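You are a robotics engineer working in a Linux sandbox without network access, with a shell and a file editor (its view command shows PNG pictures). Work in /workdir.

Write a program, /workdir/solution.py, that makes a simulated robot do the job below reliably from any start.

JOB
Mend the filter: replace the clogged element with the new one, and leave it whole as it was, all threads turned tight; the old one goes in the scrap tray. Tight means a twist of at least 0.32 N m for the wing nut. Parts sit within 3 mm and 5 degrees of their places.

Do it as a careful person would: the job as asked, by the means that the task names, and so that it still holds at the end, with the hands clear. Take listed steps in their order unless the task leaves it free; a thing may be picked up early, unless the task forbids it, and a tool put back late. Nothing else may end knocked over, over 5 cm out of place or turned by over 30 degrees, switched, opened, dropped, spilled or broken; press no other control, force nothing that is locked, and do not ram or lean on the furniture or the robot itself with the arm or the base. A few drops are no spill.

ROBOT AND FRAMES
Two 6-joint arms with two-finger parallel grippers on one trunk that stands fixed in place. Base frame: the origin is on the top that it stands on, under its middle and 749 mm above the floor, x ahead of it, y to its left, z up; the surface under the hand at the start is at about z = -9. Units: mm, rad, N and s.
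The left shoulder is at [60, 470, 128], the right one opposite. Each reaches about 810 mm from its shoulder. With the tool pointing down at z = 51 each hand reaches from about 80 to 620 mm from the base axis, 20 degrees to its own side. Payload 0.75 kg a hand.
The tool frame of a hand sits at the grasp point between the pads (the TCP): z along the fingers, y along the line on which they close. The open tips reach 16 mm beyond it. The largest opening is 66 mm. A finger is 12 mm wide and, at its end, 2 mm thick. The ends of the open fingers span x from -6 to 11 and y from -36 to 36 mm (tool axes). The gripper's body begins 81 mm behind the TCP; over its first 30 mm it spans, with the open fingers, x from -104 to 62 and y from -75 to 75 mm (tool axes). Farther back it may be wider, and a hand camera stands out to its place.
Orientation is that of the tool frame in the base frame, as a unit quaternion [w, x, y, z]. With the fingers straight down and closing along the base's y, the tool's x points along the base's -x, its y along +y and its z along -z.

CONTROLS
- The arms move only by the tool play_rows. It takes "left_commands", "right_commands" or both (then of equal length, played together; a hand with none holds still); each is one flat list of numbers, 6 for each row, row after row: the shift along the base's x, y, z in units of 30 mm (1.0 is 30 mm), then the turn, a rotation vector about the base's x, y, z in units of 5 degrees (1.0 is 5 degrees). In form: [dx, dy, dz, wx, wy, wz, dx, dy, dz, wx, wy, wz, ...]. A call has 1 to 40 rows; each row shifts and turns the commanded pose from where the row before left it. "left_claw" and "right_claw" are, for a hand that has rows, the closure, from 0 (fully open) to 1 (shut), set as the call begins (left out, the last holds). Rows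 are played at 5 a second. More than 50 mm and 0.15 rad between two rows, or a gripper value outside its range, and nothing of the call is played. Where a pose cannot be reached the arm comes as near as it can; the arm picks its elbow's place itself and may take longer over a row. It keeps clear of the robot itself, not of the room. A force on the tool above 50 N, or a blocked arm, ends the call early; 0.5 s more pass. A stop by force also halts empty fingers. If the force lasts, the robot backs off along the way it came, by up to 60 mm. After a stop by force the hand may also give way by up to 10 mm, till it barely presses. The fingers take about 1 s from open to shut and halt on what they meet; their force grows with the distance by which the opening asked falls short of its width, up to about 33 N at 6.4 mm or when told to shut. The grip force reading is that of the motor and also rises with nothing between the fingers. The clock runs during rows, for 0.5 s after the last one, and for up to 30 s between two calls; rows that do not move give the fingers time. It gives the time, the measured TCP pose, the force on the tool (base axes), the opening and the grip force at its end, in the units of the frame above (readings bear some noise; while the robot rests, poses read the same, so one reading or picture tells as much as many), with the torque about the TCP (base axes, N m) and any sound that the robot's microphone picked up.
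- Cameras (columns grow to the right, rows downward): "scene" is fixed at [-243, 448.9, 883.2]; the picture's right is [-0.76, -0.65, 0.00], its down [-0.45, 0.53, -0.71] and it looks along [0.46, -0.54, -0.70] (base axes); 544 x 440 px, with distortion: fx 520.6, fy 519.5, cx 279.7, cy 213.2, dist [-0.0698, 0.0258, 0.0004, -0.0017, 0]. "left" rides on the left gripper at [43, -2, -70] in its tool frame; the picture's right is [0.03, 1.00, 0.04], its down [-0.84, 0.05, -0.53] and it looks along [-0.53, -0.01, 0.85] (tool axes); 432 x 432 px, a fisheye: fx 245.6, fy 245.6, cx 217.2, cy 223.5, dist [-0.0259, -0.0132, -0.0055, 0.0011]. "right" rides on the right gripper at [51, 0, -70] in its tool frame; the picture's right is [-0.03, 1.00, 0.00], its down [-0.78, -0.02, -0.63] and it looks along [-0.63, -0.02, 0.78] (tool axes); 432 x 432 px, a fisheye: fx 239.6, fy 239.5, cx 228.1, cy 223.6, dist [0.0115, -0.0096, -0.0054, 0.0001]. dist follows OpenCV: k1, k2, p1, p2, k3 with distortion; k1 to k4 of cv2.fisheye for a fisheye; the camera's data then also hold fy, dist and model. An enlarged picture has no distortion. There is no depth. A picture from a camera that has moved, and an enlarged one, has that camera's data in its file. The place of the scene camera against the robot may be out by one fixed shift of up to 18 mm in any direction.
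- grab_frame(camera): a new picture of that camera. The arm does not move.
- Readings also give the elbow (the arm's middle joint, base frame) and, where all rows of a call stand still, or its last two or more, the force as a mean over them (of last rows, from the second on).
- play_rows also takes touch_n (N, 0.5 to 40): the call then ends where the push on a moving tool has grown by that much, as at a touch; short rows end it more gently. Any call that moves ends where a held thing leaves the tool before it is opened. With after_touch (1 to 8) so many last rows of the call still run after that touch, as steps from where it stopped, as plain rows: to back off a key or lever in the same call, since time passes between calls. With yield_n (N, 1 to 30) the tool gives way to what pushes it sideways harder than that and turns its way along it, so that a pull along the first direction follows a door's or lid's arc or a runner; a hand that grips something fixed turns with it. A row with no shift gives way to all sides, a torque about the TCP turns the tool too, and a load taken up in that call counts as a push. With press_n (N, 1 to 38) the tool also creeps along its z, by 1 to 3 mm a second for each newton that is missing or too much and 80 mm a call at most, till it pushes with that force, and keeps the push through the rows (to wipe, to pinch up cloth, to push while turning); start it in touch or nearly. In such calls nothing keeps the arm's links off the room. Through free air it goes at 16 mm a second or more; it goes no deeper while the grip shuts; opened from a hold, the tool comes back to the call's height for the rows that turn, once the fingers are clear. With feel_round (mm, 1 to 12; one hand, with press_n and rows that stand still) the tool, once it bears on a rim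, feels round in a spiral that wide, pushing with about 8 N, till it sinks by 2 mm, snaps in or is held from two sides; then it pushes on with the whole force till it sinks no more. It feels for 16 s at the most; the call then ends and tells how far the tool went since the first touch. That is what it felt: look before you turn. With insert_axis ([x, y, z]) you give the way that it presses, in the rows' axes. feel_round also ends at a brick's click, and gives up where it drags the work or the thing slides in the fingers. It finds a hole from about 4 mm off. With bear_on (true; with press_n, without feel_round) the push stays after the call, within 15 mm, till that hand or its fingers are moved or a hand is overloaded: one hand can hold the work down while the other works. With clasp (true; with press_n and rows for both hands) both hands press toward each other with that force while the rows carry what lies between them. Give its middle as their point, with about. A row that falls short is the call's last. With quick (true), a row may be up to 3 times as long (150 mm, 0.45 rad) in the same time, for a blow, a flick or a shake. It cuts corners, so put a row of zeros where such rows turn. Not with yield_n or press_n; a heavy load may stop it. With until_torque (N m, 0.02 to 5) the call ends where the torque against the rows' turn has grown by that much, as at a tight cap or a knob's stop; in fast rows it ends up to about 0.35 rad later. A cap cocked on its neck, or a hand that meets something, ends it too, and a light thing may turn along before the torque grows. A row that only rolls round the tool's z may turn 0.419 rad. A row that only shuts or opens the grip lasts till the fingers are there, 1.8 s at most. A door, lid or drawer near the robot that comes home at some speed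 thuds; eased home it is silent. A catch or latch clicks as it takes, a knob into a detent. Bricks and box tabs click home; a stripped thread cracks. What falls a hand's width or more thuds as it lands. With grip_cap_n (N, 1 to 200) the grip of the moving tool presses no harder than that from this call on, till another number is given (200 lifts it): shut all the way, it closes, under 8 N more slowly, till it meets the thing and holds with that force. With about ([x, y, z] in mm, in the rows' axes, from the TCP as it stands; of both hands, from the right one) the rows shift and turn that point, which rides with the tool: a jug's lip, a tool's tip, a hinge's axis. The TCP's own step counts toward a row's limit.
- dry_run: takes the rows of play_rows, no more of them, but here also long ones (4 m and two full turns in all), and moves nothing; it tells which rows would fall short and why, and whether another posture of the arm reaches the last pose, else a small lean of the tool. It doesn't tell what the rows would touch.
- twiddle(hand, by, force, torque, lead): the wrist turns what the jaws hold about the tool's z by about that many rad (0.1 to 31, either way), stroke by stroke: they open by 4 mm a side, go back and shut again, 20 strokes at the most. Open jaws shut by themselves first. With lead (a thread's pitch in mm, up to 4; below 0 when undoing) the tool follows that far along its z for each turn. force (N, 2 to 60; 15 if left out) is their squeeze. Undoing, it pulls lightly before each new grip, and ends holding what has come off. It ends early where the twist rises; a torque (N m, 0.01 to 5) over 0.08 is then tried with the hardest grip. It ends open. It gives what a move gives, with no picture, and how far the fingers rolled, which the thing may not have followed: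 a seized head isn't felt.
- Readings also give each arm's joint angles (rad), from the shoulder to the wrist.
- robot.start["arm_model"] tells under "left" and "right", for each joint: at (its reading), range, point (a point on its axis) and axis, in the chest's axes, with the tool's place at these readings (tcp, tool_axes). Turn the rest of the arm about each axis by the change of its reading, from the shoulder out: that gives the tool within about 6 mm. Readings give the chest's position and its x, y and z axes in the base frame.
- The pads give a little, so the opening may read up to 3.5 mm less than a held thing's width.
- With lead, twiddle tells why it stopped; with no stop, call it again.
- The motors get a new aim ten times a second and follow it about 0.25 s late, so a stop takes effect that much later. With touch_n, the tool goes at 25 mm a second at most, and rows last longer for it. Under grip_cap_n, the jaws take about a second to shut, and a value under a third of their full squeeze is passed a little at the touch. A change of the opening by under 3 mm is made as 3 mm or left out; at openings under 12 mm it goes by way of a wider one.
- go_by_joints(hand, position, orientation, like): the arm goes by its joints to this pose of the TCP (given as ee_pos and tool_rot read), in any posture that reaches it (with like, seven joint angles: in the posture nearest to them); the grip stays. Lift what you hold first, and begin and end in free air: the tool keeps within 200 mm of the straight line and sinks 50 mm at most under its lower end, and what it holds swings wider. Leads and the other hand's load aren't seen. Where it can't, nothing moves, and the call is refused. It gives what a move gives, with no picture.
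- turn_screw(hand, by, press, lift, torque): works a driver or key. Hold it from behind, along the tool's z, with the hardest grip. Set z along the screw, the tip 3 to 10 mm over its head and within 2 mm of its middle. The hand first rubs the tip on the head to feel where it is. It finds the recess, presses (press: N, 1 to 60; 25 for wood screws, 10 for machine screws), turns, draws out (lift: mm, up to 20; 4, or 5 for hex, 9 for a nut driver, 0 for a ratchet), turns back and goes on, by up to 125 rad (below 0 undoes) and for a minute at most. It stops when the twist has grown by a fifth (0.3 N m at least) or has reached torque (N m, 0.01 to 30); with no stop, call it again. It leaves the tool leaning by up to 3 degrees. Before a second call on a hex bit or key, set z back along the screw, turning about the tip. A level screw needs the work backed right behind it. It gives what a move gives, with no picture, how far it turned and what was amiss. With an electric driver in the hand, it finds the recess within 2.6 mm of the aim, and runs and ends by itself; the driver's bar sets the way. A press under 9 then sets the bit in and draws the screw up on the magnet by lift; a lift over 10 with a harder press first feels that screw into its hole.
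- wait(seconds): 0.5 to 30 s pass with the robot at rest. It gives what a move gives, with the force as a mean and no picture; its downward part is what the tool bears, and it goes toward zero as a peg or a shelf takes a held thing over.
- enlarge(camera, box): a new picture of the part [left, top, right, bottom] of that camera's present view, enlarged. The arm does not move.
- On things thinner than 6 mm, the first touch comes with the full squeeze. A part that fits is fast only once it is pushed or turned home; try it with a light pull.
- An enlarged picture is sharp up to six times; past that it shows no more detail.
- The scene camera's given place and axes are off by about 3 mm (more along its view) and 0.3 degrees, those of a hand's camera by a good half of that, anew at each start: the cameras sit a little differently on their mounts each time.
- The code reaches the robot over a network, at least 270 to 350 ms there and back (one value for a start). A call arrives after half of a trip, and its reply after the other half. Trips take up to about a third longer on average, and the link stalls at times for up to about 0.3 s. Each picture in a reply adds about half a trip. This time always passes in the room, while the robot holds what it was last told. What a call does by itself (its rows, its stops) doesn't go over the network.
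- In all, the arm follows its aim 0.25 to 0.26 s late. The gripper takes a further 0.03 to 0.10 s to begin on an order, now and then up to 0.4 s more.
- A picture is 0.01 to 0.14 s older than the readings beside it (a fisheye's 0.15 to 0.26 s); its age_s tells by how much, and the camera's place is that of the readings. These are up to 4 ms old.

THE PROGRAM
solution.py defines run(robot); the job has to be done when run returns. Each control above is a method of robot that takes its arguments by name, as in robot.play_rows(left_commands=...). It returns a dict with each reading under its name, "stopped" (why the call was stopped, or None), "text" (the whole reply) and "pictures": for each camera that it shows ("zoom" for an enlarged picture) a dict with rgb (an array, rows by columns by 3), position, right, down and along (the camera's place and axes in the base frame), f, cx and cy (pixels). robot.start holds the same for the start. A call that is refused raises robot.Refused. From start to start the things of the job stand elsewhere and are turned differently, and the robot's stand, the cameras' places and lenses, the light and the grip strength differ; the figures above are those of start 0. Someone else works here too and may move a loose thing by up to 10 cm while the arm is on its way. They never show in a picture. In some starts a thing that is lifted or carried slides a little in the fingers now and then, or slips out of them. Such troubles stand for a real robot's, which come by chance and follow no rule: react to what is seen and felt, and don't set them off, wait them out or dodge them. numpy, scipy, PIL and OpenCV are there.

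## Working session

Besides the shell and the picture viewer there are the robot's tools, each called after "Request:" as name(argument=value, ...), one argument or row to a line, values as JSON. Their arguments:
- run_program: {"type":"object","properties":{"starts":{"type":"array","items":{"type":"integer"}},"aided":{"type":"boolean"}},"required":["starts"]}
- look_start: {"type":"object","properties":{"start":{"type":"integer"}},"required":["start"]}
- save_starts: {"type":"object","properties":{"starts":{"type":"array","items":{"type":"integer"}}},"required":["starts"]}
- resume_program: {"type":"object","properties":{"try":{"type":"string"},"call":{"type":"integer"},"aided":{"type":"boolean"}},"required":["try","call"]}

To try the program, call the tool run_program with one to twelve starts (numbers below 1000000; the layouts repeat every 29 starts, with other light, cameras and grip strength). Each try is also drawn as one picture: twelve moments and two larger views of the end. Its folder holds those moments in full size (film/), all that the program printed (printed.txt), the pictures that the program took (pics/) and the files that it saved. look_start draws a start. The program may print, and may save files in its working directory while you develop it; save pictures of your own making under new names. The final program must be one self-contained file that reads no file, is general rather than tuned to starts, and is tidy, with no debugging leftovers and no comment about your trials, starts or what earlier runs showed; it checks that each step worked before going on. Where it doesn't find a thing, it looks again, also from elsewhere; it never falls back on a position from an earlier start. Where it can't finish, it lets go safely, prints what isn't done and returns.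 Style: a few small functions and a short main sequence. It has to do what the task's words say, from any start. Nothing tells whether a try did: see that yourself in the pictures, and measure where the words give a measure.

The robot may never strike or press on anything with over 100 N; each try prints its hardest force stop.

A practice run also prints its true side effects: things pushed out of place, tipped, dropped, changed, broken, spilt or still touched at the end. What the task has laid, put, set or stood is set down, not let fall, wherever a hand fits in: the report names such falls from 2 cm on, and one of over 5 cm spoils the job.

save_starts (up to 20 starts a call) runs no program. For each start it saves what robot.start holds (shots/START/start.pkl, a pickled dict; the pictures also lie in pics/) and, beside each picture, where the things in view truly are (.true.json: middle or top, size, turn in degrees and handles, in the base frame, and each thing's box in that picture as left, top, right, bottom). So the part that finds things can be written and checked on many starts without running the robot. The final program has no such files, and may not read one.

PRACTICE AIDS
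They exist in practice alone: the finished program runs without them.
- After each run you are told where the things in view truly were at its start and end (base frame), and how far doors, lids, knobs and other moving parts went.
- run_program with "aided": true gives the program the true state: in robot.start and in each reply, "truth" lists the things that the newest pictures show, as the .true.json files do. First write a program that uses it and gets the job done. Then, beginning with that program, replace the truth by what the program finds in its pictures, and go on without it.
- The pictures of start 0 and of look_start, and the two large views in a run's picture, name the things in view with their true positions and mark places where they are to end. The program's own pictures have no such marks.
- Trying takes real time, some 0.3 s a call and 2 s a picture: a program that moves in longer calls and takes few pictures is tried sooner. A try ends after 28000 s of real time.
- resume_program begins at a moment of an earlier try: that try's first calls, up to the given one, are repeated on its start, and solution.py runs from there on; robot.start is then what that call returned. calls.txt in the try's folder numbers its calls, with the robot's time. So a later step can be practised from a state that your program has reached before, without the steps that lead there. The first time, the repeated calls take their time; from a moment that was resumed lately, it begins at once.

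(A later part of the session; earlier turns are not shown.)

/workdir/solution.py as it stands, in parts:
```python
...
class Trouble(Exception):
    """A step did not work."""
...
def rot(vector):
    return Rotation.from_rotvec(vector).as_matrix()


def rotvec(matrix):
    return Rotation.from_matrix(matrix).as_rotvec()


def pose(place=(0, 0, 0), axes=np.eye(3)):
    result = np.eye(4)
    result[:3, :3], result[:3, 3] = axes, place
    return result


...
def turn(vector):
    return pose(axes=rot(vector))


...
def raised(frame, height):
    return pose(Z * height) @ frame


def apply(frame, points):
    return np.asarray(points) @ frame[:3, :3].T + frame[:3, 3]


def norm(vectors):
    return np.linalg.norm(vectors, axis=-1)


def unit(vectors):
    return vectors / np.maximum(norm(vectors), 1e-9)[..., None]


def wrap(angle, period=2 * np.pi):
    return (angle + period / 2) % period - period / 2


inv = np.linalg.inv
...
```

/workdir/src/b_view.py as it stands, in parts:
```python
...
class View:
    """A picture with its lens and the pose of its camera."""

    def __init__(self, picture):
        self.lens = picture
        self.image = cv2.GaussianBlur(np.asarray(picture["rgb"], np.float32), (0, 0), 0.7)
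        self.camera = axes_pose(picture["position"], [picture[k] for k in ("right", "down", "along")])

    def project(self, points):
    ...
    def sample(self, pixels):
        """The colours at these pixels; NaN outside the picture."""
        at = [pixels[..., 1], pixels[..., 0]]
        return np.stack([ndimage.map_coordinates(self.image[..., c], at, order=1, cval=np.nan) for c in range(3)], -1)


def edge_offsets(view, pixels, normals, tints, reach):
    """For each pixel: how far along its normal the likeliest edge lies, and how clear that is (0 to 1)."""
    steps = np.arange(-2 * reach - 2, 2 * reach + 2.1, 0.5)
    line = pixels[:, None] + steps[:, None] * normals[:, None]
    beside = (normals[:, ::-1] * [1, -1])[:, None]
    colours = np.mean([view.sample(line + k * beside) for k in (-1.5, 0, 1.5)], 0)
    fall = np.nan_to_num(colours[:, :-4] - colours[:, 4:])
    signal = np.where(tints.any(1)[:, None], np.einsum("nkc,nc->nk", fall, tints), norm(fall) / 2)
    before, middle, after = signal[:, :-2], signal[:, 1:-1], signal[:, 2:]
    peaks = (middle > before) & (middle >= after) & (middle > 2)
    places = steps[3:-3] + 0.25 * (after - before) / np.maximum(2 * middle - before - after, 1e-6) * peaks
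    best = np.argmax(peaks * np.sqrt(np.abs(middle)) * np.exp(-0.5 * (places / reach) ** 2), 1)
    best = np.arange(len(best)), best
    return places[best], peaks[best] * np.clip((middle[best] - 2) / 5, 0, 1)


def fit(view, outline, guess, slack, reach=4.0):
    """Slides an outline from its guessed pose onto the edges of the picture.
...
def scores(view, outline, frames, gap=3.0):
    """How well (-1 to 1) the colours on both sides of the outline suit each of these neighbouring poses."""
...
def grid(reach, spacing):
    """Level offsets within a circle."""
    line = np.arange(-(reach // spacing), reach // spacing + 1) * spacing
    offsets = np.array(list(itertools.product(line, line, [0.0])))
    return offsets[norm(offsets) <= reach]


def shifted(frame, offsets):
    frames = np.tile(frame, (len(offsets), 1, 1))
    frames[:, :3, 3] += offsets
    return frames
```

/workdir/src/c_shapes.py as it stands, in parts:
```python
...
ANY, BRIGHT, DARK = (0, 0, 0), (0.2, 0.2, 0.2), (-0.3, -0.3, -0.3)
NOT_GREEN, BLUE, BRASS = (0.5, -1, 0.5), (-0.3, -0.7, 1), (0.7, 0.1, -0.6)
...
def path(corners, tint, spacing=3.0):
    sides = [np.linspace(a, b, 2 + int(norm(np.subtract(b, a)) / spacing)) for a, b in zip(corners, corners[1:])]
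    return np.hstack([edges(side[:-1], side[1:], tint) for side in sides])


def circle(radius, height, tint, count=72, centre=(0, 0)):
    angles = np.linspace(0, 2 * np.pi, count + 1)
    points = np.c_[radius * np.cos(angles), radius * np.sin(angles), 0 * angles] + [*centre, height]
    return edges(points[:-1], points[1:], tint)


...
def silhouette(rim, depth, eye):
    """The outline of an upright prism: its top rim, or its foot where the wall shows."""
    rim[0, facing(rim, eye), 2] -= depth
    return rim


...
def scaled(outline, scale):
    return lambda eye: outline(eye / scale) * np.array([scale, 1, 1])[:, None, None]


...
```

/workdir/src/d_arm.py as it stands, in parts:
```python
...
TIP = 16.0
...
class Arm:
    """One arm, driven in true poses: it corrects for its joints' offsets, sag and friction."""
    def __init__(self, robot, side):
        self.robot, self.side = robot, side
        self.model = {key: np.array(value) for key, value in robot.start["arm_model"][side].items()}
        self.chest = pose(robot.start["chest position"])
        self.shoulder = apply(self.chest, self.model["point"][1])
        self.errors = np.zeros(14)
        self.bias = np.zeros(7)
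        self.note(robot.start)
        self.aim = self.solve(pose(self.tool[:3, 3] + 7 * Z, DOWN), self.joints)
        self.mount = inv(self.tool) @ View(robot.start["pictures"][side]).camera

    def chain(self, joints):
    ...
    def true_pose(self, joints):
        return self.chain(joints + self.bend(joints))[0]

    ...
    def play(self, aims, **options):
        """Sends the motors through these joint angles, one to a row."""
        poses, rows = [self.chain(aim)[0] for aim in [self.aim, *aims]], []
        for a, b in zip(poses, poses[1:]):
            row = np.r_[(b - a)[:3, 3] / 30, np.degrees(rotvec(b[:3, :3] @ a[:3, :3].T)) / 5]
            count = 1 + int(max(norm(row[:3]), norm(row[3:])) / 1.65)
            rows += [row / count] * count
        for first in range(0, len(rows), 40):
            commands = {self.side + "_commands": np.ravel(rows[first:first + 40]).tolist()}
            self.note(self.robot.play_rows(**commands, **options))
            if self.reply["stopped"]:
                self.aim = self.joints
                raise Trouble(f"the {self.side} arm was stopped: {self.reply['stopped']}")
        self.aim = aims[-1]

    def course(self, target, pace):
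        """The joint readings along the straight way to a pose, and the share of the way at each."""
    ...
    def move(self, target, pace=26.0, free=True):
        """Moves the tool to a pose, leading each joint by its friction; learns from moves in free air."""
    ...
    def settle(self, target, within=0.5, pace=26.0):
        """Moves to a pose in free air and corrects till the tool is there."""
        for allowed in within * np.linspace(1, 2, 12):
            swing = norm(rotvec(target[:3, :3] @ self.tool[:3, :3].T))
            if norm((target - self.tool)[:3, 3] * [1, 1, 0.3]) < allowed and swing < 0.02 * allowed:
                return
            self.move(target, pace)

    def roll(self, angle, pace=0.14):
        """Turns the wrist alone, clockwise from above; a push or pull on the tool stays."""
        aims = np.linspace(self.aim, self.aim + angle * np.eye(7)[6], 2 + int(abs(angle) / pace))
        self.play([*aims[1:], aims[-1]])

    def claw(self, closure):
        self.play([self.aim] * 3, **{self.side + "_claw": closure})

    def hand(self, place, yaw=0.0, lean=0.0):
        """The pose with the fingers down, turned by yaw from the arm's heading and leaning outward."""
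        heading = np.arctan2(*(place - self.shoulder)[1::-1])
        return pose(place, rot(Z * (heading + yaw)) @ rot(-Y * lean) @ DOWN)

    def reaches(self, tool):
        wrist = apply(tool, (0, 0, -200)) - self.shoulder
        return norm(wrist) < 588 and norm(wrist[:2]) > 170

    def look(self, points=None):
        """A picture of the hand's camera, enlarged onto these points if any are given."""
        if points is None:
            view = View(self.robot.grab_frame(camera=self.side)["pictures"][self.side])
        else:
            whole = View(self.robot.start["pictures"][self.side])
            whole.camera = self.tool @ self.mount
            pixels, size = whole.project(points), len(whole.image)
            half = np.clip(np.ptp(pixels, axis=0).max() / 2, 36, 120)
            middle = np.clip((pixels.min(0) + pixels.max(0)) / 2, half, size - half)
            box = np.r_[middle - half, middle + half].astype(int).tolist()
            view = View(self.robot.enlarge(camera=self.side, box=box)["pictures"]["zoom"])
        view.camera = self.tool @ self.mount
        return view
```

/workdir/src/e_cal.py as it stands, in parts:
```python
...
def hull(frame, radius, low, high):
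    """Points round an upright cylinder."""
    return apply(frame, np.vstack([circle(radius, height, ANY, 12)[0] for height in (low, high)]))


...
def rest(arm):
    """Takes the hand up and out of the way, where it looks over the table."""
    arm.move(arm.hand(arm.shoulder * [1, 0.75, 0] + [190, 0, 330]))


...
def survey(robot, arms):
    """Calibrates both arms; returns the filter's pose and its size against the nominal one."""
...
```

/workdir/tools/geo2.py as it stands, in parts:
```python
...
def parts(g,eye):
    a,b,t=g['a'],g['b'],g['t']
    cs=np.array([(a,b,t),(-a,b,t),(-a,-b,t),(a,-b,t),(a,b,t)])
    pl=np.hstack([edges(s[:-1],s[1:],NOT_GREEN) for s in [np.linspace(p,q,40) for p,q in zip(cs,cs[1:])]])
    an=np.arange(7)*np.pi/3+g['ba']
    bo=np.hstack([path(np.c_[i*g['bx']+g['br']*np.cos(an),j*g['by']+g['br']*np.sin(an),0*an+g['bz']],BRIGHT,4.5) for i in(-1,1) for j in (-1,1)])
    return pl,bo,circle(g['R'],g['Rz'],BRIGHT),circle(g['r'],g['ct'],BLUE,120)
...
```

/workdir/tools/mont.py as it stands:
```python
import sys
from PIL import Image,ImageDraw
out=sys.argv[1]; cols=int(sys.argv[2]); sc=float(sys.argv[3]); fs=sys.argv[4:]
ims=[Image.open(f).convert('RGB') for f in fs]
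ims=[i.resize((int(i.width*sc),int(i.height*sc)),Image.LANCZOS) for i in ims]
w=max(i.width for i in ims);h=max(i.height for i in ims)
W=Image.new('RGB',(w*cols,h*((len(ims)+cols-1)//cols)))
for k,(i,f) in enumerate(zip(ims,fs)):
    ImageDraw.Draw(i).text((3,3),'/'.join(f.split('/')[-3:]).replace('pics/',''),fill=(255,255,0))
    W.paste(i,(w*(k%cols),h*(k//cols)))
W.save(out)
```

View /workdir/v/m.png

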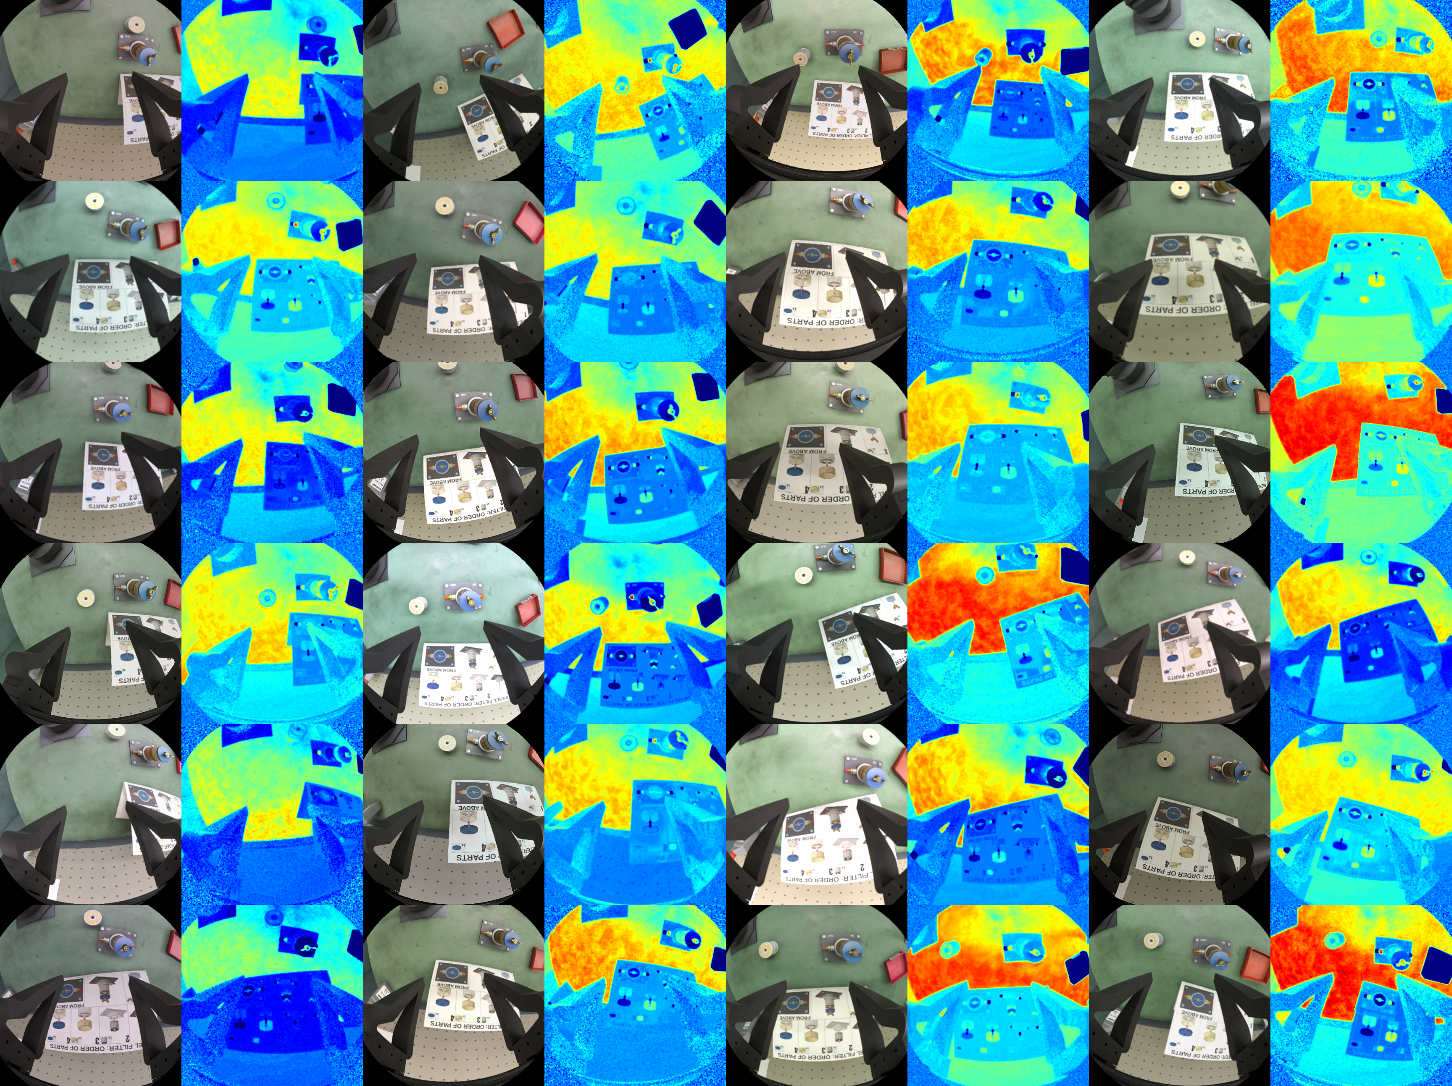

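```bash
cd /workdir && python3 - <<'E'
s=open('src/b_view.py').read()
s=s.replace('''    def __init__(self, picture):
        self.lens = picture
        self.image = cv2.GaussianBlur(np.asarray(picture["rgb"], np.float32), (0, 0), 0.7)
''','''    def __init__(self, picture, gains=1.0):
        self.lens = picture
        self.image = cv2.GaussianBlur(np.asarray(picture["rgb"], np.float32), (0, 0), 0.7) * np.float32(gains)
''')
s=s.replace('''

def edge_offsets(''','''
    def tinge(self, points, tint):
        """How strongly the picture has this tint at these points, whatever its brightness; 0 outside it."""
        colours = self.sample(self.project(points))
        return np.nan_to_num(colours @ tint / (colours.mean(-1) + 20))


def edge_offsets(''')
open('src/b_view.py','w').write(s)
s=open('src/d_arm.py').read()
s=s.replace('''        self.mount = inv(self.tool) @ View(robot.start["pictures"][side]).camera
''','''        first = View(robot.start["pictures"][side])
        self.mount = inv(self.tool) @ first.camera
        fingers = np.vstack([grid(5, 0.5) + (12, y, -25) for y in (-50, 50)])
        grey = np.nanmedian(first.sample(first.project(apply(self.tool, fingers))), 0) + 5
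        self.gains = np.clip(grey.mean() / grey, 0.8, 1.25)
''')
s=s.replace('''["pictures"][self.side])
        else:''','''["pictures"][self.side], self.gains)
        else:''').replace('''["pictures"]["zoom"])''','''["pictures"]["zoom"], self.gains)''')
s=s.replace("36, 120)","36, 150)").replace("[1, 1, 0.3]","[1, 1, 0.5]")
s=s.replace('''            if self.reply["stopped"]:
                self.aim = self.joints
''','''            if self.reply["stopped"]:
                print('STOP', self.reply['text'])  # DEBUG
                self.aim = self.joints
''')
s=s.replace('''    def roll(self''','''    def lower(self, target, step=5.0):
        """Goes down to a pose in short steps, so that it bears lightly on what stops it; returns the way left."""
        stalls = 0
        while stalls < 2 and (left := (self.tool - target)[2, 3]) > 1:
            self.move(raised(target, max(left - step, 0)), 4, free=False)
            stalls = stalls + 1 if (self.tool - target)[2, 3] > left - 1 else 0
        return (self.tool - target)[2, 3]

    def rise(self, height, pace=8.0):
        """Moves straight up; returns how far the tool followed."""
        before = self.tool
        self.move(raised(before, height), pace, free=False)
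        return (self.tool - before)[2, 3]

    def roll(self''')
open('src/d_arm.py','w').write(s)
s=open('src/c_shapes.py').read()
s+='''

def flanks(eye, low, high, tint, radius=29):
    """The two upright edges of a cylinder."""
    bearing, half = np.arctan2(eye[1], eye[0]), np.arccos(min(radius / max(norm(eye[:2]), 1), 0.99))
    left, right = (rot(Z * (bearing + angle)) @ X * radius for angle in (-half, half))
    return np.hstack([path([left + Z * high, left + Z * low], tint), path([right + Z * low, right + Z * high], tint)])


def ring_outline(eye):
    return circle(29, 26, ANY, 120)


def old_outline(eye):
    return circle(29, 58, ANY, 120)


def new_outline(eye):
    return np.hstack([silhouette(circle(29, 58, NOT_GREEN, 120), 58, eye), flanks(eye, 0, 58, NOT_GREEN)])
'''
open('src/c_shapes.py','w').write(s)
E
cat > src/f_bench.py <<'E'


# ---------------------------------------------------------------- the things on the bench

STUD_TOP, THREAD_TOP, PITCH = 147.0, 142.0, 1.25


class Part:
    """A loose part. Its frame lies in the middle of its foot; the fingertips hold it at hold above that."""

    def __init__(self, name, outline, base, scale, **sizes):
        self.name, self.outline = name, scaled(outline, scale)
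        self.radius, self.height, self.hold = (sizes[key] * scale for key in ("radius", "height", "hold"))
        self.span = sizes.get("span", 58) * scale
        self.winged = "span" in sizes
        self.frame = self.seat = raised(base, sizes["seat"] * scale)


class Bench:
    """The arms, the filter's pose and size, and where its parts were last seen."""

    def __init__(self, arms, base, scale):
        self.arms = sorted(arms, key=lambda arm: norm(arm.shoulder - base[:3, 3]))
        self.base, self.scale = base, scale
        self.nut = Part("wing nut", nut_outline, base, scale, radius=22, height=24, hold=5, seat=134, span=16)
        self.cover = Part("cover", cover_outline, base, scale, radius=29, height=14, hold=4, seat=120)
        self.ring = Part("sight ring", ring_outline, base, scale, radius=29, height=26, hold=11, seat=94)
        self.old = Part("old element", old_outline, base, scale, radius=29, height=58, hold=38, seat=36)
        self.new = Part("new element", new_outline, base, scale, radius=29, height=58, hold=38, seat=36)
        self.parts = [self.nut, self.cover, self.ring, self.old, self.new]

    def obstacles(self, but=None):
        """Points on the mast, the stud and the parts."""
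        posts = [(pose(), 27, 700), (pose(), 52, 45), (self.base, 5, STUD_TOP * self.scale)]
        posts += [(part.frame, part.radius, part.height) for part in self.parts if part is not but]
        return np.vstack([apply(frame, circle(radius, z, ANY, 12)[0])
                          for frame, radius, top in posts for z in np.arange(top, 0, -30)])

    def on_stud(self, frame):
        return norm((frame - self.base)[:2, 3]) < 25

    def table(self, height=0.0):
        """A square grid of points over the table, 5 mm apart."""
        x, y = np.mgrid[-100:600:5, -700:700:5]
        return np.dstack([x, y, np.full(x.shape, self.base[2, 3] + height)])


def match(view, part, guess, reach, tilt=0.01):
    """The likeliest pose of a part near a guess, and the share of its outline that shows there."""
    offsets = np.vstack([grid(reach, max(reach / 8, 1)) + Z * z for z in (-3, 0, 3)])
    frames = shifted(guess, offsets)
    if part.winged:
        frames = np.vstack([frames @ turn(Z * yaw) for yaw in np.arange(-12, 13) * np.pi / 24])
    best = frames[scores(view, part.outline, frames, 1.5).argmax()]
    frame, _, share = fit(view, part.outline, best, [2, 2, 2, tilt, tilt, 0.2], 1.5)
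    return frame, share


def see(arm, part, guess, reach=6.0, tilt=0.01):
    """Measures a part that should be close to a guess."""
    view = arm.look(hull(guess, part.radius + reach + 5, 0, part.height))
    frame, share = match(view, part, guess, reach, tilt)
    log_see(arm, part, view, guess, frame, share, reach, tilt)  # DEBUG
    if part.name in BLIND: return guess  # DEBUG
    if share < 0.45:
        raise Trouble(f"the {part.name} is not where it was expected")
    return frame


def overviews(bench, arm):
    """Pictures of the table all round the arm's resting place."""
    for yaw in np.array([0, 1, -1, 2, -2]) * -np.sign(arm.shoulder[1]):
        travel(bench, arm, arm.hand(arm.home, yaw))
        yield arm.look()


def search(bench, part, arms):
    """Looks over the table till the part is found standing on it."""
    places = bench.table().reshape(-1, 3)
    for arm in arms:
        for view in overviews(bench, arm):
            near = places[norm((places - view.camera[:3, 3])[:, :2]) < 400]
            frames = shifted(pose(), near)
            frames[:, :3, :3] = rot(np.arctan2(*(view.camera[:3, 3] - near).T[1::-1])[:, None] * Z)
            marks = scores(view, part.outline, frames, 4)
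            for _ in range(3):
                best = frames[marks.argmax()]
                marks[norm(near - best[:3, 3]) < 50] = -1
                frame, share = match(arm.look(hull(best, 50, 0, part.height)), part, best, 8)
                around = view.tinge(apply(frame, circle(50, 0, ANY)[0]), NOT_GREEN)
                print('search', part.name, frame[:3, 3], share, np.mean(around < -0.04))  # DEBUG
                if share > 0.7 and np.mean(around < -0.04) > 0.3:
                    part.frame = frame
                    return
        travel(bench, arm, arm.hand(arm.home))
    raise Trouble(f"the {part.name} was not found")


def free_spot(bench, arm, part):
    """A pose on bare table, with room for the hand round it."""
    table, room = bench.table(), 0
    taken = [(pose(), 75), (bench.base, 75)] + [(other.frame, 0) for other in bench.parts if other is not part]
    for view in overviews(bench, arm):
        bare = ndimage.median_filter(view.tinge(table, NOT_GREEN), 5) < -0.05
        room = np.maximum(room, ndimage.distance_transform_edt(np.pad(bare, 1), 5)[1:-1, 1:-1])
        apart = np.min([norm((table - frame[:3, 3])[..., :2]) - size for frame, size in taken], 0)
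        good = (room > 90) & (apart > 110) & (np.abs(norm((table - arm.shoulder)[..., :2]) - 340) < 110)
        if good.any():
            return pose(table[good][norm(table[good] - bench.base[:3, 3]).argmin()])
    raise Trouble(f"there is no room to lay the {part.name} down")


def tray_in(bench, view):
    """The middle of the tray's floor, if the picture shows the whole tray."""
    table = bench.table(28)
    red = (view.tinge(table, NOT_GREEN) > 0.1) & (view.tinge(table, BRASS) > 0.3)
    for border in cv2.findContours(red.astype(np.uint8), cv2.RETR_EXTERNAL, cv2.CHAIN_APPROX_NONE)[0]:
        middle, sides, _ = cv2.minAreaRect(table[border[:, 0, 1], border[:, 0, 0], :2].astype(np.float32))
        min(sides) < 50 or print('tray', np.round(middle), np.round(sides))  # DEBUG
        if 105 < min(sides) < 175 and 130 < max(sides) < 205:
            return pose([*middle, bench.base[2, 3] + 4])
    return None


def find_tray(bench):
    for arm in sorted(bench.arms, key=lambda arm: arm.side):
        for view in overviews(bench, arm):
            if (tray := tray_in(bench, view)) is not None:
                return tray
    raise Trouble("the scrap tray was not found")


# ---------------------------------------------------------------- picking and placing

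HAND_BOXES = np.array([[(-104, -75, -230), (70, 75, -81)], [(-25, -55, -81), (20, 55, TIP)],
                       [(30, -25, -100), (70, 25, -55)]])


def clearance(tool, points):
    """How far the hand keeps off these points; below 0 if they lie inside it."""
    local = apply(inv(tool), points)[:, None]
    outside = np.maximum(HAND_BOXES[:, 0] - local, local - HAND_BOXES[:, 1])
    return np.min(norm(np.maximum(outside, 0)) + np.minimum(outside.max(-1), 0))


def crowding(tools, points):
    return max(0, 25 - min(clearance(tool, points) for tool in tools)) / 10


def aloft(bench, tool, below=0.0):
    """The pose straight above at which the fingers, and what hangs this far below them, clear the filter."""
    return raised(tool, max(0, bench.base[2, 3] + 158 * bench.scale + 12 + TIP + below - tool[2, 3]))


def travel(bench, arm, target, below=0.0):
    """Goes up, across, round the mast if that is in the way, and down to a pose."""
    if norm((target - arm.tool)[:2, 3]) > 10 or norm(rotvec(target[:3, :3] @ arm.tool[:3, :3].T)) > 0.2:
        start, end = aloft(bench, arm.tool, below), aloft(bench, target, below)
        if (start - arm.tool)[2, 3] > 2:
            arm.move(start, 15, free=False)
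        between = [arm.true_pose(joints) for joints in arm.course(end, 50)[0]]
        mast = np.vstack([hull(pose(), 27, z, z + 30) for z in range(150, 600, 60)])
        tightest = min(between, key=lambda tool: clearance(tool, mast))
        if crowding([tightest], mast) > crowding([start, end], mast) + 0.3:
            arm.move(pose(unit(tightest[:3, 3] * [1, 1, 0]) * 200 + tightest[2, 3] * Z, tightest[:3, :3]))
        arm.move(end)
    arm.move(target, 15)


def grip_pose(arm, part, frame, yaw, lean):
    tips = arm.hand(frame[:3, 3] + Z * part.hold, yaw, lean)
    return tips @ pose((-0.8 if part.winged else -3.4, 0, -TIP))


def wing_yaws(arm, frame):
    """The hand's yaws at which the fingers close across the nut's wings."""
    straight = arm.hand(frame[:3, 3])
    yaws = wrap(np.arctan2(frame[1, 0], frame[0, 0]) - np.arctan2(straight[1, 0], straight[0, 0]) + np.array([0, np.pi]))
    return yaws[np.abs(yaws) < 2.9]


def best_yaw(bench, arm, part, frame, lean, yaws=np.linspace(-2.4, 2.4, 25)):
    """The cost and the yaw of the handiest grip on the part at this place."""
    points, choices = bench.obstacles(part), [(np.inf, 0.0)]
    for yaw in yaws:
        low = grip_pose(arm, part, frame, yaw, lean)
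        high = aloft(bench, low, part.hold)
        if arm.reaches(low) and arm.reaches(high):
            choices.append((0.3 * abs(yaw) + crowding([low, (low + high) / 2, high], points), yaw))
    return min(choices)


def plan(bench, part, goal, arms):
    """The arm and the lean that suit both the part's place and the goal."""
    choices = [(lean + sum(best_yaw(bench, arm, part, frame, lean)[0] for frame in (part.frame, goal)), arm, lean)
               for arm in arms for lean in ([0.0] if part.winged else np.arange(0, 0.9, 0.08))]
    cost, arm, lean = min(choices, key=lambda choice: choice[0])
    print('plan', part.name, arm.side, 'lean %.2f cost %.2f' % (lean, cost), part.frame[:3, 3], goal[:3, 3])  # DEBUG
    if cost > 8:
        raise Trouble(f"no hand gets at the {part.name}")
    for other in bench.arms:
        if other is not arm and norm(other.tool[:3, 3] - other.home) > 20:
            travel(bench, other, other.hand(other.home))
    return arm, lean


def check_grip(arm, part):
    if not -5 < arm.width - part.span < 4:
        raise Trouble(f"the {part.name} is not between the fingers")


def pick(bench, arm, part, lean):
    """Looks at the part from close above, lowers the open fingers round it and grips it."""
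    over = part.height - part.hold
    for height, reach in ((35, 14), (8, 4)):
        yaws = {"yaws": wing_yaws(arm, part.frame)} if part.winged else {}
        yaw = best_yaw(bench, arm, part, part.frame, lean, **yaws)[1]
        travel(bench, arm, raised(grip_pose(arm, part, part.frame, yaw, lean), over + height))
        part.frame = see(arm, part, part.frame, reach)
    grip = grip_pose(arm, part, part.frame, yaw, lean)
    arm.settle(raised(grip, over + 6))
    if arm.lower(grip) > 3:
        raise Trouble(f"the fingers did not get round the {part.name}")
    arm.settle(grip, 0.7)
    show(arm, 'at', grip)  # DEBUG
    arm.claw(1)
    show(arm, 'shut', grip)  # DEBUG
    check_grip(arm, part)


def upright_over(tool, held, goal):
    """The tool's pose, near the given one, that stands the held part upright at the goal."""
    tool = turn(np.cross((tool @ held)[:3, 2], Z)) @ tool
    return pose((goal - tool @ held)[:3, 3]) @ tool


def bring(bench, arm, part, goal, lean):
    """Carries the held part to just above the goal or the stud; returns the tool's pose with the part at the goal."""
    held = inv(arm.tool) @ part.frame
    tool = grip_pose(arm, part, goal, best_yaw(bench, arm, part, goal, lean)[1], lean)
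    entry = bench.base[2, 3] + STUD_TOP * bench.scale - goal[2, 3] if bench.on_stud(goal) else 5
    travel(bench, arm, raised(tool, entry + 20), part.hold)
    for height in (20, 6):
        check_grip(arm, part)
        held = inv(arm.tool) @ see(arm, part, arm.tool @ held, 6, 0.03)
        tool = upright_over(tool, held, goal)
        arm.settle(raised(tool, entry + 6))
    return tool


def let_go(arm, closure=0.0):
    arm.rise(0)
    arm.claw(closure)


def place(bench, arm, part, goal, lean):
    """Sets the held part down at the goal and checks that it stands there."""
    tool = bring(bench, arm, part, goal, lean)
    left = arm.lower(raised(tool, -8)) - 8
    show(arm, 'down', tool)  # DEBUG
    if abs(left) > 4:
        raise Trouble(f"the {part.name} did not go down to its place")
    let_go(arm)
    arm.rise(part.height - part.hold + 15)
    part.frame = see(arm, part, goal)


def carry(bench, part, goal, arms):
    arm, lean = plan(bench, part, goal, arms)
    pick(bench, arm, part, lean)
    place(bench, arm, part, goal, lean)


# ---------------------------------------------------------------- the wing nut

def stroke_middle(bench, arm):
    """The yaw round which the hand has room for a good half turn over the stud."""
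    points = bench.obstacles(bench.nut)
    points = points[norm((points - bench.base[:3, 3])[:, :2]) > 50]

    def cost(middle):
        tools = [grip_pose(arm, bench.nut, bench.nut.seat, middle + yaw, 0) for yaw in np.linspace(-1.7, 1.7, 15)]
        return 0.1 * abs(middle) + np.mean([crowding([tool], points) ** 2 for tool in tools])

    return min(np.linspace(-1.2, 1.2, 13), key=cost)


def grip_nut(bench, arm, near):
    """Grips the nut on the stud by its hub, at a yaw close to the one given; returns that yaw."""
    nut = bench.nut
    off = wrap(wing_yaws(arm, nut.frame)[0] - near, np.pi)
    yaw = near + np.sign(off) * max(abs(off) - 0.3, 0)
    yaw -= np.pi * np.sign(yaw) * (abs(yaw) > 2.9)
    grip = arm.hand(np.r_[bench.base[:2, 3], nut.frame[2, 3] + nut.hold + TIP], yaw)
    if (arm.tool - grip)[2, 3] > 10:
        arm.settle(raised(grip, nut.height + 5), 1)
    else:
        arm.roll(arm.course(grip, 1000)[0][-1, 6] - arm.joints[6])
    arm.settle(grip, 0.8, 8)
    arm.claw(1)
    check_grip(arm, nut)
    return yaw


def unscrew(bench):
    """Turns the nut off in half turns; ends holding it."""
    arm, nut = bench.arms[0], bench.nut
    middle = stroke_middle(bench, arm)
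    travel(bench, arm, raised(grip_pose(arm, nut, nut.frame, middle, 0), 40))
    nut.frame = see(arm, nut, nut.frame, 2)
    for _ in range(25):
        yaw = grip_nut(bench, arm, middle - 1.6)
        arm.roll(yaw - middle - 1.6)
        show(arm, 'off', nut.seat)  # DEBUG
        nut.frame = see(arm, nut, nut.frame, 2)
        before = arm.tool
        if nut.frame[2, 3] - bench.base[2, 3] > 139 * bench.scale and arm.rise(5) > 2 and arm.rise(6) > 3:
            nut.frame = arm.tool @ inv(before) @ nut.frame
            return
        let_go(arm, 0.1)
    raise Trouble("the wing nut does not come off")


def screw_on(bench):
    arm, nut = plan(bench, bench.nut, bench.nut.seat, bench.arms[:1])[0], bench.nut
    middle = stroke_middle(bench, arm)
    pick(bench, arm, nut, 0)
    tool = bring(bench, arm, nut, raised(bench.base, THREAD_TOP * bench.scale), 0)
    arm.lower(raised(tool, -8))
    show(arm, 'down', tool)  # DEBUG
    arm.roll(-arm.joints[6] - middle + 1.6)
    show(arm, 'rolled', tool)  # DEBUG
    nut.frame = see(arm, nut, raised(bench.base, THREAD_TOP * bench.scale), 2)
    for _ in range(25):
        let_go(arm, 0.1)
        yaw = grip_nut(bench, arm, middle + 1.6)
        arm.rise(-3)
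        for _ in range(12):
            arm.roll((yaw - middle + 1.6) / 12)
            if abs(arm.twist) > .3: break
        show(arm, 'on', nut.seat)  # DEBUG
        nut.frame = see(arm, nut, nut.frame, 2)
        if abs(arm.twist) > .3:
            for _ in range(30):
                if abs(arm.twist) > .8: break
                arm.roll(.03)
                show(arm, 'tight', nut.seat)  # DEBUG
            break
    let_go(arm, 0.1)
E
python3 - <<'E'
s=open('/workdir/src/d_arm.py').read()
s=s.replace('''        self.errors = np.zeros(14)
''','''        self.home = self.shoulder * [1, 0.75, 0] + [190, 0, 330]
        self.errors = np.zeros(14)
''')
open('/workdir/src/d_arm.py','w').write(s)
s=open('/workdir/src/e_cal.py').read()
s=s.replace("arm.hand(arm.shoulder * [1, 0.75, 0] + [190, 0, 330])","arm.hand(arm.home)")
open('/workdir/src/e_cal.py','w').write(s)
E
cat > dev/dbg.py <<'E'

import pickle,builtins
np.set_printoptions(precision=1,suppress=True,linewidth=200)
BLIND=()
SEEN=[];ARMS=[]
def print(*a):
    with open('log.txt','a') as f: builtins.print(*a,file=f)
def show(arm,tag='',ref=None):
    r=arm.reply;d=arm.side;T=arm.tool
    print(' ',tag,'t%.0f'%r['time'],T[:3,3]-(0 if ref is None else ref[:3,3]),'q7 %.2f lag %.3f'%(arm.joints[6],arm.aim[6]-arm.joints[6]),'Fz',r[d+'_contact_force'][2],'T',arm.twist,'w',arm.width)
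def log_see(arm,part,view,guess,frame,share,reach,tilt):
    SEEN.append(1)
    with open('seen.pkl','ab') as f: pickle.dump(dict(name=part.name,lens={**view.lens,'rgb':cv2.imencode('.png',np.asarray(view.lens['rgb'],np.uint8))[1]},gains=arm.gains,camera=view.camera,tool=arm.tool,guess=guess,frame=frame,share=share,reach=reach,tilt=tilt,width=arm.width,seat=part.seat,scale=part.height/{'w':24,'c':14,'s':26,'o':58,'n':58}[part.name[0]]),f)
    print('    see%d'%(len(SEEN)-1),part.name,'%.2f'%share,'d',(frame-guess)[:3,3],'seat',(frame-part.seat)[:3,3],'tilt',np.degrees(frame[:2,2]),'hand',apply(inv(arm.tool),frame[:3,3]))
_note=Arm.note
def note(self,reply):
    _note(self,reply)
    ex=[l for l in reply['text'].split('\n') if not l.startswith(('left','right','chest','time'))]
    if ex and reply['time']>0: print('TEXT',reply['time'],self.side,*ex)
Arm.note=note
E
cat > dev/e6.py <<'E'
BLIND=('sight ring','old element')
def run(robot):
    arms=[Arm(robot,s) for s in('left','right')]
    b=Bench(arms,*survey(robot,arms));arm=b.arms[0]
    search(b,b.new,arms[::-1]);tray=find_tray(b)
    spot=free_spot(b,arm,b.nut)
    unscrew(b);place(b,arm,b.nut,spot,0)
    for p in(b.cover,b.ring): carry(b,p,free_spot(b,arm,p),[arm])
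    carry(b,b.old,tray,arms)
    for p in(b.new,b.ring,b.cover): carry(b,p,p.seat,b.arms)
    screw_on(b)
    travel(b,arm,arm.hand(arm.home))
E
cat src/*.py dev/dbg.py dev/e6.py > solution.py; python3 -c "import solution"; python3 --version
```

```text
Python 3.13.15
```

Request:
run_program(
  starts=[16],
)

```text
start 16: the program crashed; ended at 241 s after 101 calls; force stops 0; side effects: none; picture: runs/012_start16/film.png
truly, at the start (base frame, mm): new element middle [155.0, -274.0, 28.0], turned -106.0 degrees; sight ring middle [235.0, -138.0, 108.0], turned -88.0 degrees; filter cover middle [235.0, -138.0, 128.0], turned -88.0 degrees; wing nut middle [235.0, -138.0, 148.0], turned -88.0 degrees; clogged element middle [235.0, -138.0, 65.0], turned -88.0 degrees; scrap tray top [209.0, 155.0, 3.0], turned -84.0 degrees; diesel filter box middle [577.0, 419.0, 34.0], turned -112.0 degrees; diesel filter box middle [581.0, 539.0, 34.0], turned -100.0 degrees; leaflet middle [492.0, -68.0, 123.0], turned -101.0 degrees
truly, at the end (base frame, mm): new element middle [155.0, -274.0, 28.0], turned -106.0 degrees; sight ring middle [235.0, -138.0, 108.0], turned -88.0 degrees; filter cover middle [235.0, -138.0, 128.0], turned -88.0 degrees; wing nut middle [235.0, -138.0, 148.0], turned -88.0 degrees; clogged element middle [235.0, -138.0, 65.0], turned -88.0 degrees; scrap tray top [209.0, 155.0, 3.0], turned -84.0 degrees; scrap tray middle [209.0, 155.0, 16.0], turned -84.0 degrees; diesel filter box middle [577.0, 419.0, 34.0], turned -112.0 degrees; leaflet middle [492.0, -68.0, 123.0], turned -101.0 degrees
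Traceback (most recent call last):
  File "solution.py", line 918, in run
    search(b,b.new,arms[::-1]);tray=find_tray(b)
    ~~~~~~^^^^^^^^^^^^^^^^^^^^
  File "solution.py", line 640, in search
    raise Trouble(f"the {part.name} was not found")
<run_path>.Trouble: the new element was not found
```

```bash
cd /workdir && head -8 runs/012_start16/log.txt; cd runs/012_start16/pics; f=$(ls *.png | grep -A3 -m2 "[1-9].*_right" | grep png | head -8); python3 /workdir/tools/mont.py /workdir/v/m.png 4 0.8 $f
```

```text
cal [ 228.7 -134.6   -3.7] [59.4  0.7]
search new element [ 134.9 -393.    -6.5] 0.10621070861816406 0.3611111111111111
search new element [ 498.5 -397.1   -0.5] 0.25287966251373295 0.7083333333333334
search new element [ 396.6 -216.5   -3.3] 0.05907584190368653 0.5416666666666666
search new element [ 208.5 -181.5   -4.3] 0.03924356579780579 0.1111111111111111
search new element [222.2 -47.1  -7.1] 0.1087653398513794 0.19444444444444445
search new element [ 136.  -396.    -0.4] 0.09455889225006103 0.09722222222222222
search new element [240.1 -61.   -6.3] 0.19090537548065184 0.16666666666666666
```

View /workdir/v/m.png

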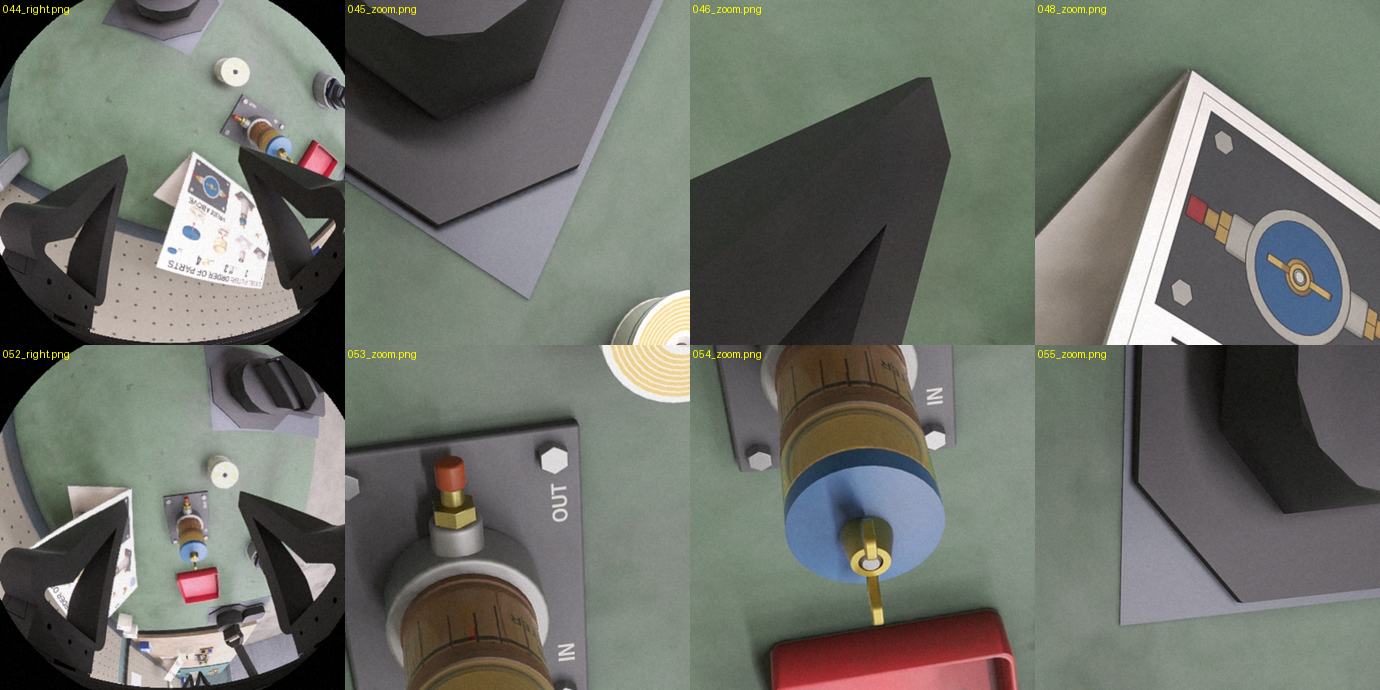

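```bash
cd /workdir && python3 - <<'E'
s=open('src/c_shapes.py').read()
s=s.replace("np.hstack([silhouette(circle(29, 58, NOT_GREEN, 120), 58, eye), flanks(eye, 0, 58, NOT_GREEN)])","np.hstack([circle(29, 58, BRIGHT, 120), circle(4.7, 58, DARK, 30)])")
open('src/c_shapes.py','w').write(s)
E
cat src/*.py dev/dbg.py dev/e6.py > solution.py
```

```text
(no output)
```

Request:
run_program(
  starts=[16],
)

```text
start 16: the program crashed; ended at 1048 s after 337 calls; force stops 0; side effects: none; picture: runs/013_start16/film.png
truly, at the start (base frame, mm): new element middle [155.0, -274.0, 28.0], turned -106.0 degrees; sight ring middle [235.0, -138.0, 108.0], turned -88.0 degrees; filter cover middle [235.0, -138.0, 128.0], turned -88.0 degrees; wing nut middle [235.0, -138.0, 148.0], turned -88.0 degrees; clogged element middle [235.0, -138.0, 65.0], turned -88.0 degrees; scrap tray top [209.0, 155.0, 3.0], turned -84.0 degrees; diesel filter box middle [577.0, 419.0, 34.0], turned -112.0 degrees; diesel filter box middle [581.0, 539.0, 34.0], turned -100.0 degrees; leaflet middle [492.0, -68.0, 123.0], turned -101.0 degrees
truly, at the end (base frame, mm): new element middle [155.0, -274.0, 28.0], turned -106.0 degrees; sight ring middle [400.0, -480.0, 12.0], turned -153.0 degrees; filter cover middle [293.0, -417.0, 6.0], turned -138.0 degrees; wing nut middle [307.0, -309.0, 11.0], turned 50.0 degrees; clogged element middle [234.0, -137.0, 65.0], turned -91.0 degrees; scrap tray top [209.0, 155.0, 3.0], turned -84.0 degrees; leaflet middle [492.0, -68.0, 123.0], turned -101.0 degrees; scrap tray middle [209.0, 155.0, 16.0], turned -84.0 degrees
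Traceback (most recent call last):
  File "solution.py", line 922, in run
    carry(b,b.old,tray,arms)
    ~~~~~^^^^^^^^^^^^^^^^^^^
  File "solution.py", line 815, in carry
    place(bench, arm, part, goal, lean)
    ~~~~~^^^^^^^^^^^^^^^^^^^^^^^^^^^^^^
  File "solution.py", line 802, in place
    tool = bring(bench, arm, part, goal, lean)
  File "solution.py", line 786, in bring
    travel(bench, arm, raised(tool, entry + 20), part.hold)
    ~~~~~~^^^^^^^^^^^^^^^^^^^^^^^^^^^^^^^^^^^^^^^^^^^^^^^^^
  File "solution.py", line 704, in travel
    arm.move(start, 15, free=False)
    ~~~~~~~~^^^^^^^^^^^^^^^^^^^^^^^
  File "solution.py", line 372, in move
    self.play(aims + aims[-1:] * 2)
    ~~~~~~~~~^^^^^^^^^^^^^^^^^^^^^^
  File "solution.py", line 350, in play
    raise Trouble(f"the {self.side} arm was stopped: {self.reply['stopped']}")
<run_path>.Trouble: the left arm was stopped: stopped in row 14 (left hand): the held thing left the tool; the commanded pose is now the measured one
```

```bash
cd /workdir && cat $(ls -d runs/*/ | tail -n 1)log.txt | cut -c1-170 | awk 'NR<12 || NR>28'
```

```text
cal [ 229.3 -134.3   -4.2] [59.4  0.8]
search new element [ 151.3 -270.8   -5.1] 0.9066666666666666 0.3333333333333333
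tray [199. 160.] [143. 182.]
    see0 wing nut 0.88 d [ 0.2  0.3 -0.1] seat [ 0.2  0.3 -0.1] tilt [ 0.5 -0.3] hand [ 1.1  1.  60.8]
  off t103 [ 1.  -1.2 19.1] q7 -1.61 lag -0.009 Fz 2.8 T -0.15 w 17.5
    see1 wing nut 0.72 d [-0.9 -0.6  1.2] seat [-0.7 -0.4  1.2] tilt [ 0.  -0.5] hand [-1.9 -0.1 17.9]
  off t162 [-0.2 -0.4 22.1] q7 -1.62 lag -0.001 Fz -0.5 T -0.16 w 16.5
    see2 wing nut 0.70 d [-0.   0.2  0.6] seat [-0.7 -0.2  1.7] tilt [ 0.3 -0.5] hand [-0.5 -0.1 20.3]
  off t219 [ 0.8 -1.2 24.7] q7 -1.62 lag -0.007 Fz 4.4 T -0.12 w 15.6
    see3 wing nut 0.72 d [-0.2 -0.3  0.5] seat [-0.9 -0.5  2.3] tilt [ 0.6 -0.2] hand [-1.9  0.  22.4]
  off t275 [-0.2 -0.5 23.8] q7 -1.61 lag -0.007 Fz 0.2 T -0.1 w 16.4
  off t804 [ 0.  -0.7 31.6] q7 -1.61 lag -0.014 Fz 0.2 T -0.15 w 15.7
    see13 wing nut 0.66 d [-0.1  0.3  1.3] seat [-1.5 -0.   9.3] tilt [ 0.8 -0.3] hand [-1.5  0.1 22.3]
    see14 wing nut 0.85 d [-0.5 -0.5  0.6] seat [  82.8 -167.3 -117.6] tilt [0.9 0.6] hand [-0.9 -0.  21.7]
    see15 wing nut 0.79 d [-0. -0.  0.] seat [  75.3 -171.2 -126.6] tilt [0.4 0.2] hand [-0.8 -0.  21.7]
  down t835 [-0.6 -0.4  2.2] q7 -0.03 lag 0.015 Fz 26.1 T 0.11 w 15.7
    see16 wing nut 0.91 d [-0.4 -0.1  1.6] seat [  75.3 -170.9 -135.6] tilt [ 0.  -0.2] hand [-3.6  1.1 57.1]
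plan cover right lean 0.00 cost 4.63 [ 229.3 -134.3  118.7] [ 290.  -415.    -4.2]
    see17 cover 0.97 d [0.4 0.1 0.4] seat [0.4 0.1 0.4] tilt [0.  0.1] hand [ 1.5  1.7 66.4]
    see18 cover 0.97 d [-0.2 -0.3  0.2] seat [ 0.2 -0.3  0.7] tilt [-0. -0.] hand [ 3.3  0.4 38.3]
  at t874 [-0.6  0.1 -0.9] q7 -0.02 lag -0.008 Fz -1.5 T -0.12 w 66.0
  shut t876 [-0.6  0.1 -0.9] q7 -0.02 lag -0.006 Fz -0.2 T -0.06 w 57.4
    see19 cover 0.97 d [-0.1  0.5  0. ] seat [  67.  -282.3 -102.2] tilt [-0.2  0. ] hand [ 3.2  0.  19.2]
    see20 cover 0.97 d [-0. -0.  0.] seat [  60.5 -280.8 -112.5] tilt [0.3 0. ] hand [ 3.2  0.  19.2]
  down t910 [2.8 0.8 2.1] q7 -0.02 lag 0.009 Fz 26.8 T -0.06 w 57.4
    see21 cover 0.97 d [2.6 0.8 2.7] seat [  63.3 -279.9 -120.2] tilt [-0.1 -0.1] hand [ 2.3  0.  43.6]
plan sight ring right lean 0.48 cost 4.35 [ 229.3 -134.3   92.1] [ 395.  -480.    -4.2]
    see22 sight ring 0.23 d [-13.4   1.6  -4.7] seat [-13.4   1.6  -4.7] tilt [ 0.  -0.3] hand [37.8  8.8 73.1]
    see23 sight ring 0.25 d [-4.2  0.3 -2.6] seat [-4.2  0.3 -2.6] tilt [-0.3 -0.4] hand [22.3  1.3 47.4]
  at t950 [ 0.5 -0.1 -0.4] q7 -0.02 lag 0.005 Fz 3.9 T 0.06 w 66.0
  shut t952 [ 0.5  0.2 -0.7] q7 -0.00 lag -0.018 Fz 4.2 T 0.06 w 57.8
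    see24 sight ring 0.17 d [-3.3  0.5 -2.2] seat [ 167.4 -349.6  -74. ] tilt [-2.4  0.9] hand [12.6  0.9 25.7]
    see25 sight ring 0.35 d [-2.4  0.2 -1.7] seat [ 163.8 -345.7  -87.3] tilt [-4.7  1.8] hand [11.5  0.5 25.6]
  down t991 [5.4 1.3 1.1] q7 -0.03 lag 0.046 Fz 11.9 T 0.13 w 57.8
    see26 sight ring 0.13 d [-5.3 -0.7 -3.9] seat [ 160.4 -346.4 -100.2] tilt [ 0. -0.] hand [33.3 -1.4 51.8]
plan old element left lean 0.56 cost 4.57 [ 229.3 -134.3   32.7] [199.1 160.2  -0.2]
    see27 old element 0.39 d [-14.2   0.   -3.5] seat [-14.2   0.   -3.5] tilt [ 0.1 -0.4] hand [ 62.  -14.9  97.1]
    see28 old element 0.41 d [-2.7 -2.2 -4.5] seat [-2.7 -2.2 -4.5] tilt [ 0.6 -0.3] hand [42.9 -3.6 79.4]
  at t1042 [-0.  -0.5  0.2] q7 -0.01 lag -0.011 Fz 1.6 T 0.04 w 66.0
  shut t1043 [ 0.4 -0.6  0.3] q7 -0.02 lag -0.006 Fz 1.9 T -0.12 w 57.5
TEXT 1047.7 left heard: thud stopped in row 14 (left hand): the held thing left the tool; the commanded pose is now the measured one
STOP time: 1047.7
left_ee_pos: [225.3, -137.1, 235.9]
left_tool_rot: [0.227, 0.574, 0.76, -0.205]
left_contact_force: [-1.8, 10.5, -4.0]
left_ft_torque: [-0.12, -0.06, 0.0]
left_width: 0.0
left_gripper_force: 25.5
left_joint angles: [1.286, 0.6, 0.0, 0.782, 0.061, 1.14, -0.016]
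left_elbow: [121.1, 260.0, 342.0]
right_ee_pos: [238.9, -362.8, 331.0]
right_tool_rot: [0.011, -0.261, 0.965, 0.0]
right_contact_force: [1.7, 1.0, 2.7]
right_ft_torque: [-0.01, 0.12, 0.01]
right_width: 66.0
right_gripper_force: 0.0
right_joint angles: [0.545, -0.447, 0.0, 1.656, -0.005, 1.913, 0.014]
right_elbow: [-5.1, -509.3, 424.0]
left joints allow a turn about the tool's z of: [2.967, -2.967]
chest position: [0.2, -0.0, 127.9]
chest axes: [[1.0, 0.0, 0.0], [0.0, 1.0, 0.0], [0.0, 0.0, 1.0]]
heard: thud
stopped in row 14 (left hand): the held thing left the tool; the commanded pose is now the measured one
```

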